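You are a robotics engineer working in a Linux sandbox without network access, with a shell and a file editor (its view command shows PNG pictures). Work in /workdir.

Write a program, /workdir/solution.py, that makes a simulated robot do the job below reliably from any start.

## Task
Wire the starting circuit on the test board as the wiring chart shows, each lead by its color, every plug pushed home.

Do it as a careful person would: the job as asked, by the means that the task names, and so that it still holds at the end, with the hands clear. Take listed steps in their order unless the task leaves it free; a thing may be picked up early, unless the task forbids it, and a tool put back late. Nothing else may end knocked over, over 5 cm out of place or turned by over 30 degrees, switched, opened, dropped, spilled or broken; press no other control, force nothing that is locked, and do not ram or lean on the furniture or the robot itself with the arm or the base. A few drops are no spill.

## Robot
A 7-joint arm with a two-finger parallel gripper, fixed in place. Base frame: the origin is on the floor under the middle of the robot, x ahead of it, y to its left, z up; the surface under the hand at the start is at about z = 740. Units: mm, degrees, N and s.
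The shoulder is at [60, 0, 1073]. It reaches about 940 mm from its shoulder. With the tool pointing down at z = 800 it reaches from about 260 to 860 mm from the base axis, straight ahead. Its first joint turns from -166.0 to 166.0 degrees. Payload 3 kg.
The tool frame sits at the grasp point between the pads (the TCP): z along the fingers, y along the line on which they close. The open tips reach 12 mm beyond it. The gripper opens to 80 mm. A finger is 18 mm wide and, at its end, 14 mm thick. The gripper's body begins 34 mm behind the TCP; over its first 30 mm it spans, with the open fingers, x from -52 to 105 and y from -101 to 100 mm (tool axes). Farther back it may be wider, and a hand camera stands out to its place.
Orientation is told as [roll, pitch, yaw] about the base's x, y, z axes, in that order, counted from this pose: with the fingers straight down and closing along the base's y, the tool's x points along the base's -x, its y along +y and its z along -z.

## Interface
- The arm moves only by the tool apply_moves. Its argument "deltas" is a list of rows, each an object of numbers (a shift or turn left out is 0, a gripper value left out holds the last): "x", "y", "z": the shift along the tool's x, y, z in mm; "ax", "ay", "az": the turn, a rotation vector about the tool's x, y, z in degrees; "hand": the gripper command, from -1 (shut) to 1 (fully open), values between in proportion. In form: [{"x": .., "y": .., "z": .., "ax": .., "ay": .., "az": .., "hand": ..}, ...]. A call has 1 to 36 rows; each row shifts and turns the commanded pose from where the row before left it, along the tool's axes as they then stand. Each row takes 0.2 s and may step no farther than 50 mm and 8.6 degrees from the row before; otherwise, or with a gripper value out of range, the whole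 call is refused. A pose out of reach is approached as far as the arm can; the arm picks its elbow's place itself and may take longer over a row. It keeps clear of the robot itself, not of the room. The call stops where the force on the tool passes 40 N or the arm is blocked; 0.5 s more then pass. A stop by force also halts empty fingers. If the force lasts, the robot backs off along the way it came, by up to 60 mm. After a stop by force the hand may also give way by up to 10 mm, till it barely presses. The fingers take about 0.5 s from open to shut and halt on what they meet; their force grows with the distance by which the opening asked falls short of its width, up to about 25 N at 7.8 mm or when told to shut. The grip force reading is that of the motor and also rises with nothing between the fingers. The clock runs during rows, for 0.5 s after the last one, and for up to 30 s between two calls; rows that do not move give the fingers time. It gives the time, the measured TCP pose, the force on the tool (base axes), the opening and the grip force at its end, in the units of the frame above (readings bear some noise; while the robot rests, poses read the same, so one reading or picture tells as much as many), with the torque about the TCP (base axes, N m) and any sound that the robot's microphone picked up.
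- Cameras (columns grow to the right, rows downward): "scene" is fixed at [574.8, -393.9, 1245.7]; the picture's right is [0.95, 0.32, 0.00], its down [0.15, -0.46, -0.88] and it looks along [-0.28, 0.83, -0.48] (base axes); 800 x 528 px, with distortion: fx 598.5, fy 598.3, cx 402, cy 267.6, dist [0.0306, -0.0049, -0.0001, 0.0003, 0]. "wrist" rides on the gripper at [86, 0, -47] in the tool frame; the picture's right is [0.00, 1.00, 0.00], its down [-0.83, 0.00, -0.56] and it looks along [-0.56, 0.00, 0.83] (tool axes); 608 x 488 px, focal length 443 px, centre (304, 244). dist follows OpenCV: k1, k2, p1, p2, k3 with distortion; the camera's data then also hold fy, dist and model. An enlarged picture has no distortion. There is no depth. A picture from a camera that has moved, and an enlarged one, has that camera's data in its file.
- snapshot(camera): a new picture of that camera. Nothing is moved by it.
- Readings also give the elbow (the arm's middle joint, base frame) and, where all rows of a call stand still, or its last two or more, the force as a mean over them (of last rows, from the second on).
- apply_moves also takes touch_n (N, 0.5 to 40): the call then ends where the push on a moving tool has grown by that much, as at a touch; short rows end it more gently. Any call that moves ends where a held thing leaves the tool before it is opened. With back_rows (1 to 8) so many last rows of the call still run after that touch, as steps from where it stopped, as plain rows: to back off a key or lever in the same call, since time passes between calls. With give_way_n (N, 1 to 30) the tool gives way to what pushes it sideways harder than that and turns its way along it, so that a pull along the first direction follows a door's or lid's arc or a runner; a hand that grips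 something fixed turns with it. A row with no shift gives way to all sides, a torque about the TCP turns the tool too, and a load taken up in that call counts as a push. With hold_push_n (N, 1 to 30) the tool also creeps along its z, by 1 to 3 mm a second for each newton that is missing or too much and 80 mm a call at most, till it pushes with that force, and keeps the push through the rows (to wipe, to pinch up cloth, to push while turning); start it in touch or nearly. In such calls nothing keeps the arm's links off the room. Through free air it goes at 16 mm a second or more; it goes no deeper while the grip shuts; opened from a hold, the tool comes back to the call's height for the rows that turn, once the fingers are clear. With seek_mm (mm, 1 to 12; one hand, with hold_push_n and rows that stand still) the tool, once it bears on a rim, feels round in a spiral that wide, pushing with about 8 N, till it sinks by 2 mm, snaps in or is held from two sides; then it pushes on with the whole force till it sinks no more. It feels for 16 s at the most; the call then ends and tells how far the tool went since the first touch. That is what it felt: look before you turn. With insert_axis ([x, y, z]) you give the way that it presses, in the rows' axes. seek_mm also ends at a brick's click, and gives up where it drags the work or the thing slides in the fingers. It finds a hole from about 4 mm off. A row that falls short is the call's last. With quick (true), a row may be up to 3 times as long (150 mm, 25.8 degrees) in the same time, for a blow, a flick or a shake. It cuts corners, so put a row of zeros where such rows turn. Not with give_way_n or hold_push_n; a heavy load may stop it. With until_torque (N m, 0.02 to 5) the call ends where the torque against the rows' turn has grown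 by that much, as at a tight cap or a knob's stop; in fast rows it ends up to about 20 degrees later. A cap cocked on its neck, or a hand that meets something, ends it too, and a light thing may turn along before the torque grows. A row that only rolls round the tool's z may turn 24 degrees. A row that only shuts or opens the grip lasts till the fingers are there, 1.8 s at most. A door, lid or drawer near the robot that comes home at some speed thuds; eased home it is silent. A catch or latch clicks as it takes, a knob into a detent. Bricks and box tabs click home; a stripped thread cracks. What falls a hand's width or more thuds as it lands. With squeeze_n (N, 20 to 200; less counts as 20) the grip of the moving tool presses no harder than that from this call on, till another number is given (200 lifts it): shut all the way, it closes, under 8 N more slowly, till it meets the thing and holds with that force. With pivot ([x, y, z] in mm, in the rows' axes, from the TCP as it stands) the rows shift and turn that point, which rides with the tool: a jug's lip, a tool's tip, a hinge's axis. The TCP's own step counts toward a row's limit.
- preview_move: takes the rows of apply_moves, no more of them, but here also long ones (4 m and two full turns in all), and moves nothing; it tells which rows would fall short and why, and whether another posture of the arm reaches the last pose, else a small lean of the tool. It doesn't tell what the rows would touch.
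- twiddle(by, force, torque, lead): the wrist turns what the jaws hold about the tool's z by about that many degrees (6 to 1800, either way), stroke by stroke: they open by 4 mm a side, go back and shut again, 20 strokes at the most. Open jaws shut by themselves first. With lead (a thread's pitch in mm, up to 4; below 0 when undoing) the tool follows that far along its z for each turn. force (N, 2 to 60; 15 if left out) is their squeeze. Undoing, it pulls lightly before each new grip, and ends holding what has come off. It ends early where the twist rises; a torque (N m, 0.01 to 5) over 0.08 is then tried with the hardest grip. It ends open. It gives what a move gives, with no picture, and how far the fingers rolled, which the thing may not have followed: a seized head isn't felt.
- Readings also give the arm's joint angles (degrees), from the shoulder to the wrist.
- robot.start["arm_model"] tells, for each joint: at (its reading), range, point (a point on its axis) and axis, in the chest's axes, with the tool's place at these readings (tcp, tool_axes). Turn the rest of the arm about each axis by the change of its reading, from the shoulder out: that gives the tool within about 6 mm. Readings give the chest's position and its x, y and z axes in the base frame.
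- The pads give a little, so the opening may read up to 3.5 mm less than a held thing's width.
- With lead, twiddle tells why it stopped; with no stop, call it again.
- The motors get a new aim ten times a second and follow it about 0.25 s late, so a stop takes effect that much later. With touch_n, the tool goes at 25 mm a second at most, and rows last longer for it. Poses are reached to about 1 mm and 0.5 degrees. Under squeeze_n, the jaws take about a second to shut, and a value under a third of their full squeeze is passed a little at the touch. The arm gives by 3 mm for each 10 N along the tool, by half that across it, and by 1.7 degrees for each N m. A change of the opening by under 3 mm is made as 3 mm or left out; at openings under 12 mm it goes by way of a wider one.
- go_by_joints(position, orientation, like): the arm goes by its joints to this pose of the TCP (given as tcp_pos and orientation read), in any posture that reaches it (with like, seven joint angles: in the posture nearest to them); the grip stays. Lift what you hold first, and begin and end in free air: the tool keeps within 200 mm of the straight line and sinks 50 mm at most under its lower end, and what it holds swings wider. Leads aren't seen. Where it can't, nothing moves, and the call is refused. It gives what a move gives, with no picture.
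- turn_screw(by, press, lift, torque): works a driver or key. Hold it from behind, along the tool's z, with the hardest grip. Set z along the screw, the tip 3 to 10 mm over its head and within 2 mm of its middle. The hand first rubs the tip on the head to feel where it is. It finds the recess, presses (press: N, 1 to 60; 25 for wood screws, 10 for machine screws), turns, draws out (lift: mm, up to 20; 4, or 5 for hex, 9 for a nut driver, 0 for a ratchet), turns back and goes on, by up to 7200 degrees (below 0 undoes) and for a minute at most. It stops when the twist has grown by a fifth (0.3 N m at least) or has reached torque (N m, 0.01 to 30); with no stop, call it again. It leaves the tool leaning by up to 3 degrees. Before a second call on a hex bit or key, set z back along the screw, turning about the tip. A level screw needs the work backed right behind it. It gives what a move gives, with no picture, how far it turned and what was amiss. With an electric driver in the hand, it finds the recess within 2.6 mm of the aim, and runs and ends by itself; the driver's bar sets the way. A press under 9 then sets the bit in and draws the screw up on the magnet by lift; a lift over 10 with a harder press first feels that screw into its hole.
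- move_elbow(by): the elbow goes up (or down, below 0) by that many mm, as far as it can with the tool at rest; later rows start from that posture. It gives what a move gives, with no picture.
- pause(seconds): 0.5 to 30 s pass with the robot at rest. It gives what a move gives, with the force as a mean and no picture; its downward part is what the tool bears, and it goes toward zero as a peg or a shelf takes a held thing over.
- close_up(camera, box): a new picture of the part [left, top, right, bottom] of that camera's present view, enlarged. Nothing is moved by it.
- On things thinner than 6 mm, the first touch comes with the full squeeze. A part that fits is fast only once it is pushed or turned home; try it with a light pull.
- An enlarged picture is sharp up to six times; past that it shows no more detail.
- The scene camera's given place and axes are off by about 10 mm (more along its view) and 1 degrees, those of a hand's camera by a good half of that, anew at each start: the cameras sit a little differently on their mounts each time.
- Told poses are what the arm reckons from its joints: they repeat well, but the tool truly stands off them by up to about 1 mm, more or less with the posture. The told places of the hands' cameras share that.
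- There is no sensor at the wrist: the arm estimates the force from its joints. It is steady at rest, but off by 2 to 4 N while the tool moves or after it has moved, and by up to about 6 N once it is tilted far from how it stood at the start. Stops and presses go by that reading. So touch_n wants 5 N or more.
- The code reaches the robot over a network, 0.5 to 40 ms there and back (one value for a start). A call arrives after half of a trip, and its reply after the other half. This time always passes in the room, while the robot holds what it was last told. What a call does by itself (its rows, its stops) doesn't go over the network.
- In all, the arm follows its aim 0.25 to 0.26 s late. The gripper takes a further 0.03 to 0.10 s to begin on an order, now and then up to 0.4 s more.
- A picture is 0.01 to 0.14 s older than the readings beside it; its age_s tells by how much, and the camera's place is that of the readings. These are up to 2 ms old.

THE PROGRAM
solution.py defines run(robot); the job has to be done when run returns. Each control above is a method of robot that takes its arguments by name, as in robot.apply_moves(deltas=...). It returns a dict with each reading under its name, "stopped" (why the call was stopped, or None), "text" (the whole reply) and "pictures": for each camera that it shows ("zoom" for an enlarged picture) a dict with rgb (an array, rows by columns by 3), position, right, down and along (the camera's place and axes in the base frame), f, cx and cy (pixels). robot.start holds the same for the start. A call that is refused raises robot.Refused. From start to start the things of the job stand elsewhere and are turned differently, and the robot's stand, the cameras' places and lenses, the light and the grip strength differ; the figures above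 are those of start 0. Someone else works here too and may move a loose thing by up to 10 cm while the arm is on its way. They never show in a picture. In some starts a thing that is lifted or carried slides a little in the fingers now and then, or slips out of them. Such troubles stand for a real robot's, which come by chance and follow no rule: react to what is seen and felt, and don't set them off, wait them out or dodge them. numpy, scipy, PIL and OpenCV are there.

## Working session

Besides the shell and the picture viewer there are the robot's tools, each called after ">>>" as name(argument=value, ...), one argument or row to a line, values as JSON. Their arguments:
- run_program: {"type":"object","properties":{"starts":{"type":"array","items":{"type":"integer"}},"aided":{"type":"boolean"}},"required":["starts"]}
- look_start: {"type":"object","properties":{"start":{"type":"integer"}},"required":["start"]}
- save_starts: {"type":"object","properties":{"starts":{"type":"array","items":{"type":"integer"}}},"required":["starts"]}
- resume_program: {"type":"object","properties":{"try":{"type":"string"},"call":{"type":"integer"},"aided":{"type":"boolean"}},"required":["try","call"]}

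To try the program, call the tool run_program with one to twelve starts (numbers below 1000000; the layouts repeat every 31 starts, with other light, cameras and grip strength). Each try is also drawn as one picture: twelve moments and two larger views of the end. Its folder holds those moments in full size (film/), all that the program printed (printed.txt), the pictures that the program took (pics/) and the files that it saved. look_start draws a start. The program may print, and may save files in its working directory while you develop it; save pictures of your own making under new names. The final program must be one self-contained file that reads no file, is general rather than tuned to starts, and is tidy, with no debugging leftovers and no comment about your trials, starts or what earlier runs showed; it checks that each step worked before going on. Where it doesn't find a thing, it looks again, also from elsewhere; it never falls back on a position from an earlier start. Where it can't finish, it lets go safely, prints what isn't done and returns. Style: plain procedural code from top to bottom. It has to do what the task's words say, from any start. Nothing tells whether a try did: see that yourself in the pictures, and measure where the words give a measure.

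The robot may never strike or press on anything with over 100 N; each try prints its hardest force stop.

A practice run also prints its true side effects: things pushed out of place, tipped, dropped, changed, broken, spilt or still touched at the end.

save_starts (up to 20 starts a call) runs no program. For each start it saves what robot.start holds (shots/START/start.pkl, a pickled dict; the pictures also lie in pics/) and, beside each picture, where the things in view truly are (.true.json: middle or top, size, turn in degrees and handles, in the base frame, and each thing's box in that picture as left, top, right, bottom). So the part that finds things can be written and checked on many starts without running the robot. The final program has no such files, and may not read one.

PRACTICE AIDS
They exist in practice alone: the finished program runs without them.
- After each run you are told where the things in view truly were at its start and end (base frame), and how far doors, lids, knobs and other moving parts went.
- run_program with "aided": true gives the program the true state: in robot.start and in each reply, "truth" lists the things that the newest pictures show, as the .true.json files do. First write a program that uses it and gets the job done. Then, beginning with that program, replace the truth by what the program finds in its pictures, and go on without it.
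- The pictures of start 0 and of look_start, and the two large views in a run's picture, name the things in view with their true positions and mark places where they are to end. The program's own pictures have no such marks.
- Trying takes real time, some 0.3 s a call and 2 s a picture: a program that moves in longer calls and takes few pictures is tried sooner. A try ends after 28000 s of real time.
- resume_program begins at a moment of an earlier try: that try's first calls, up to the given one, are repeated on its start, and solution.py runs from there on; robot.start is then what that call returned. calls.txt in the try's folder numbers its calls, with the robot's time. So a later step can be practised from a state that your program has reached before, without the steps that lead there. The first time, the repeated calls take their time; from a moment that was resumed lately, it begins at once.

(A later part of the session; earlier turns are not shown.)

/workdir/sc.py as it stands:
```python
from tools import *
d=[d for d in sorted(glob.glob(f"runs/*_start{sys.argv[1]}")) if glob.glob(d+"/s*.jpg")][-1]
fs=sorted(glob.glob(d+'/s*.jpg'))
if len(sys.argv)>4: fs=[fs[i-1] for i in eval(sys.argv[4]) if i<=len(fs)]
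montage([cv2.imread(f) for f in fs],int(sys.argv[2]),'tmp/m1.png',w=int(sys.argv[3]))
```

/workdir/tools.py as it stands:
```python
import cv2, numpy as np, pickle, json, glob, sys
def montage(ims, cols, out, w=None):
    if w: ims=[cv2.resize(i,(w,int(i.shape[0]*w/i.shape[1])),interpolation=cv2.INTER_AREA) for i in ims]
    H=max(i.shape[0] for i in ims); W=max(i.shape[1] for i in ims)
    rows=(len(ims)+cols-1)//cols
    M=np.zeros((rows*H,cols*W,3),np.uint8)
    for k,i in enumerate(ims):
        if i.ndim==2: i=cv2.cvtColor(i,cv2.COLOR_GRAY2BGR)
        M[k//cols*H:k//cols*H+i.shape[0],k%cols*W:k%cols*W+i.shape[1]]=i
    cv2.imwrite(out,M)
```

>>> resume_program(
  try="025_start8",
  call=385,
)

```text
start 8: the program ran to its end; ended at 598 s after 13 calls; force stops 0; side effects: none; picture: runs/026_start8/film.png
truly, at the start (base frame, mm): red jumper lead middle [234.0, 595.0, 743.0]; red bullet plug middle [107.0, 582.0, 746.0], turned -77.0 degrees; red bullet plug middle [120.0, 541.0, 746.0], turned -73.0 degrees; white jumper lead middle [705.0, 225.0, 743.0]; white bullet plug middle [594.0, 162.0, 746.0], turned -51.0 degrees; white bullet plug middle [621.0, 128.0, 746.0], turned -51.0 degrees; yellow jumper lead middle [225.0, 523.0, 744.0]; yellow bullet plug middle [145.0, 422.0, 746.0], turned -29.0 degrees; yellow bullet plug middle [185.0, 403.0, 746.0], turned -30.0 degrees; green jumper lead middle [110.0, 576.0, 743.0]; green bullet plug middle [-17.0, 573.0, 746.0], turned -79.0 degrees; green bullet plug middle [-9.0, 530.0, 746.0], turned -79.0 degrees; black jumper lead middle [507.0, 195.0, 743.0]; black bullet plug middle [381.0, 174.0, 746.0], turned -71.0 degrees; black bullet plug middle [396.0, 133.0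, 746.0], turned -71.0 degrees
truly, at the end (base frame, mm): red jumper lead middle [220.0, 604.0, 743.0]; red bullet plug middle [94.0, 567.0, 746.0], turned -65.0 degrees; red bullet plug middle [119.0, 540.0, 746.0], turned -76.0 degrees; white jumper lead middle [407.0, 393.0, 814.0]; white bullet plug middle [436.0, 294.0, 792.0], turned -24.0 degrees; white bullet plug middle [308.0, 422.0, 796.0], turned -5.0 degrees; yellow jumper lead middle [453.0, 360.0, 886.0]; yellow bullet plug middle [357.0, 373.0, 793.0], turned -50.0 degrees; yellow bullet plug middle [466.0, 264.0, 791.0], turned -14.0 degrees; green jumper lead middle [371.0, 342.0, 814.0]; green bullet plug middle [387.0, 343.0, 791.0], turned 145.0 degrees; green bullet plug middle [474.0, 383.0, 799.0], turned 122.0 degrees; black jumper lead middle [507.0, 195.0, 743.0]; black bullet plug middle [381.0, 174.0, 746.0], turned -71.0 degrees; black bullet plug middle [396.0, 133.0, 746.0], turned -71.0 degrees; wiring chart middle [579.0, 649.0, 873.0], turned -28.0 degrees
```

```bash
cd /workdir && cat runs/026_start8/log.txt | cut -c1-220; python sc.py 8 4 500
```

```text
   scene 1 before
   mv t=578.8 n=1 [-19.9, -33.2, 66.9] sw 173 tilt -40 F [-1.3, 0.3, -1.1] w 23.4 [20, 42, 32, 106, -13, 78, -160]  
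   mv t=582.5 n=18 [-17.2, 4.2, 110.5] sw 173 tilt -41 F [-2.4, -2.1, -4.5] w 23.4 [21, 43, 32, 96, -11, 87, -161]  stopped in row 7: the force on the tool changed by as much as was asked; the commanded pos
hooked 20
   scene 2 hooked
   mv t=585.2 n=11 [-14.6, 22.6, 123.7] sw 174 tilt 20 F [0.6, 1.0, -1.1] w 23.4 [28, 18, 16, 137, -50, 9, -129]  
   scene 3 tipped
   mv t=587.2 n=12 [-14.7, 21.2, 140.4] sw 174 tilt 21 F [0.1, 1.6, -2.7] w 23.4 [24, 15, 20, 139, -45, 8, -133]  stopped in row 4: the force on the tool changed by as much as was asked; the commanded pos
hooked 45
   scene 4 hooked
   mv t=592.6 n=24 [-12.1, 46.2, 122.8] sw 162 tilt 45 F [0.3, 1.4, -0.8] w 23.4 [49, 20, -1, 128, -124, 18, -40]  
   scene 5 tipped
   mv t=598.3 n=12 [-12.6, 45.6, 244.6] sw 162 tilt 45 F [-0.2, 0.6, -0.1] w 23.4 [49, 3, -3, 135, -96, 13, -70]  
   scene 6 after
```

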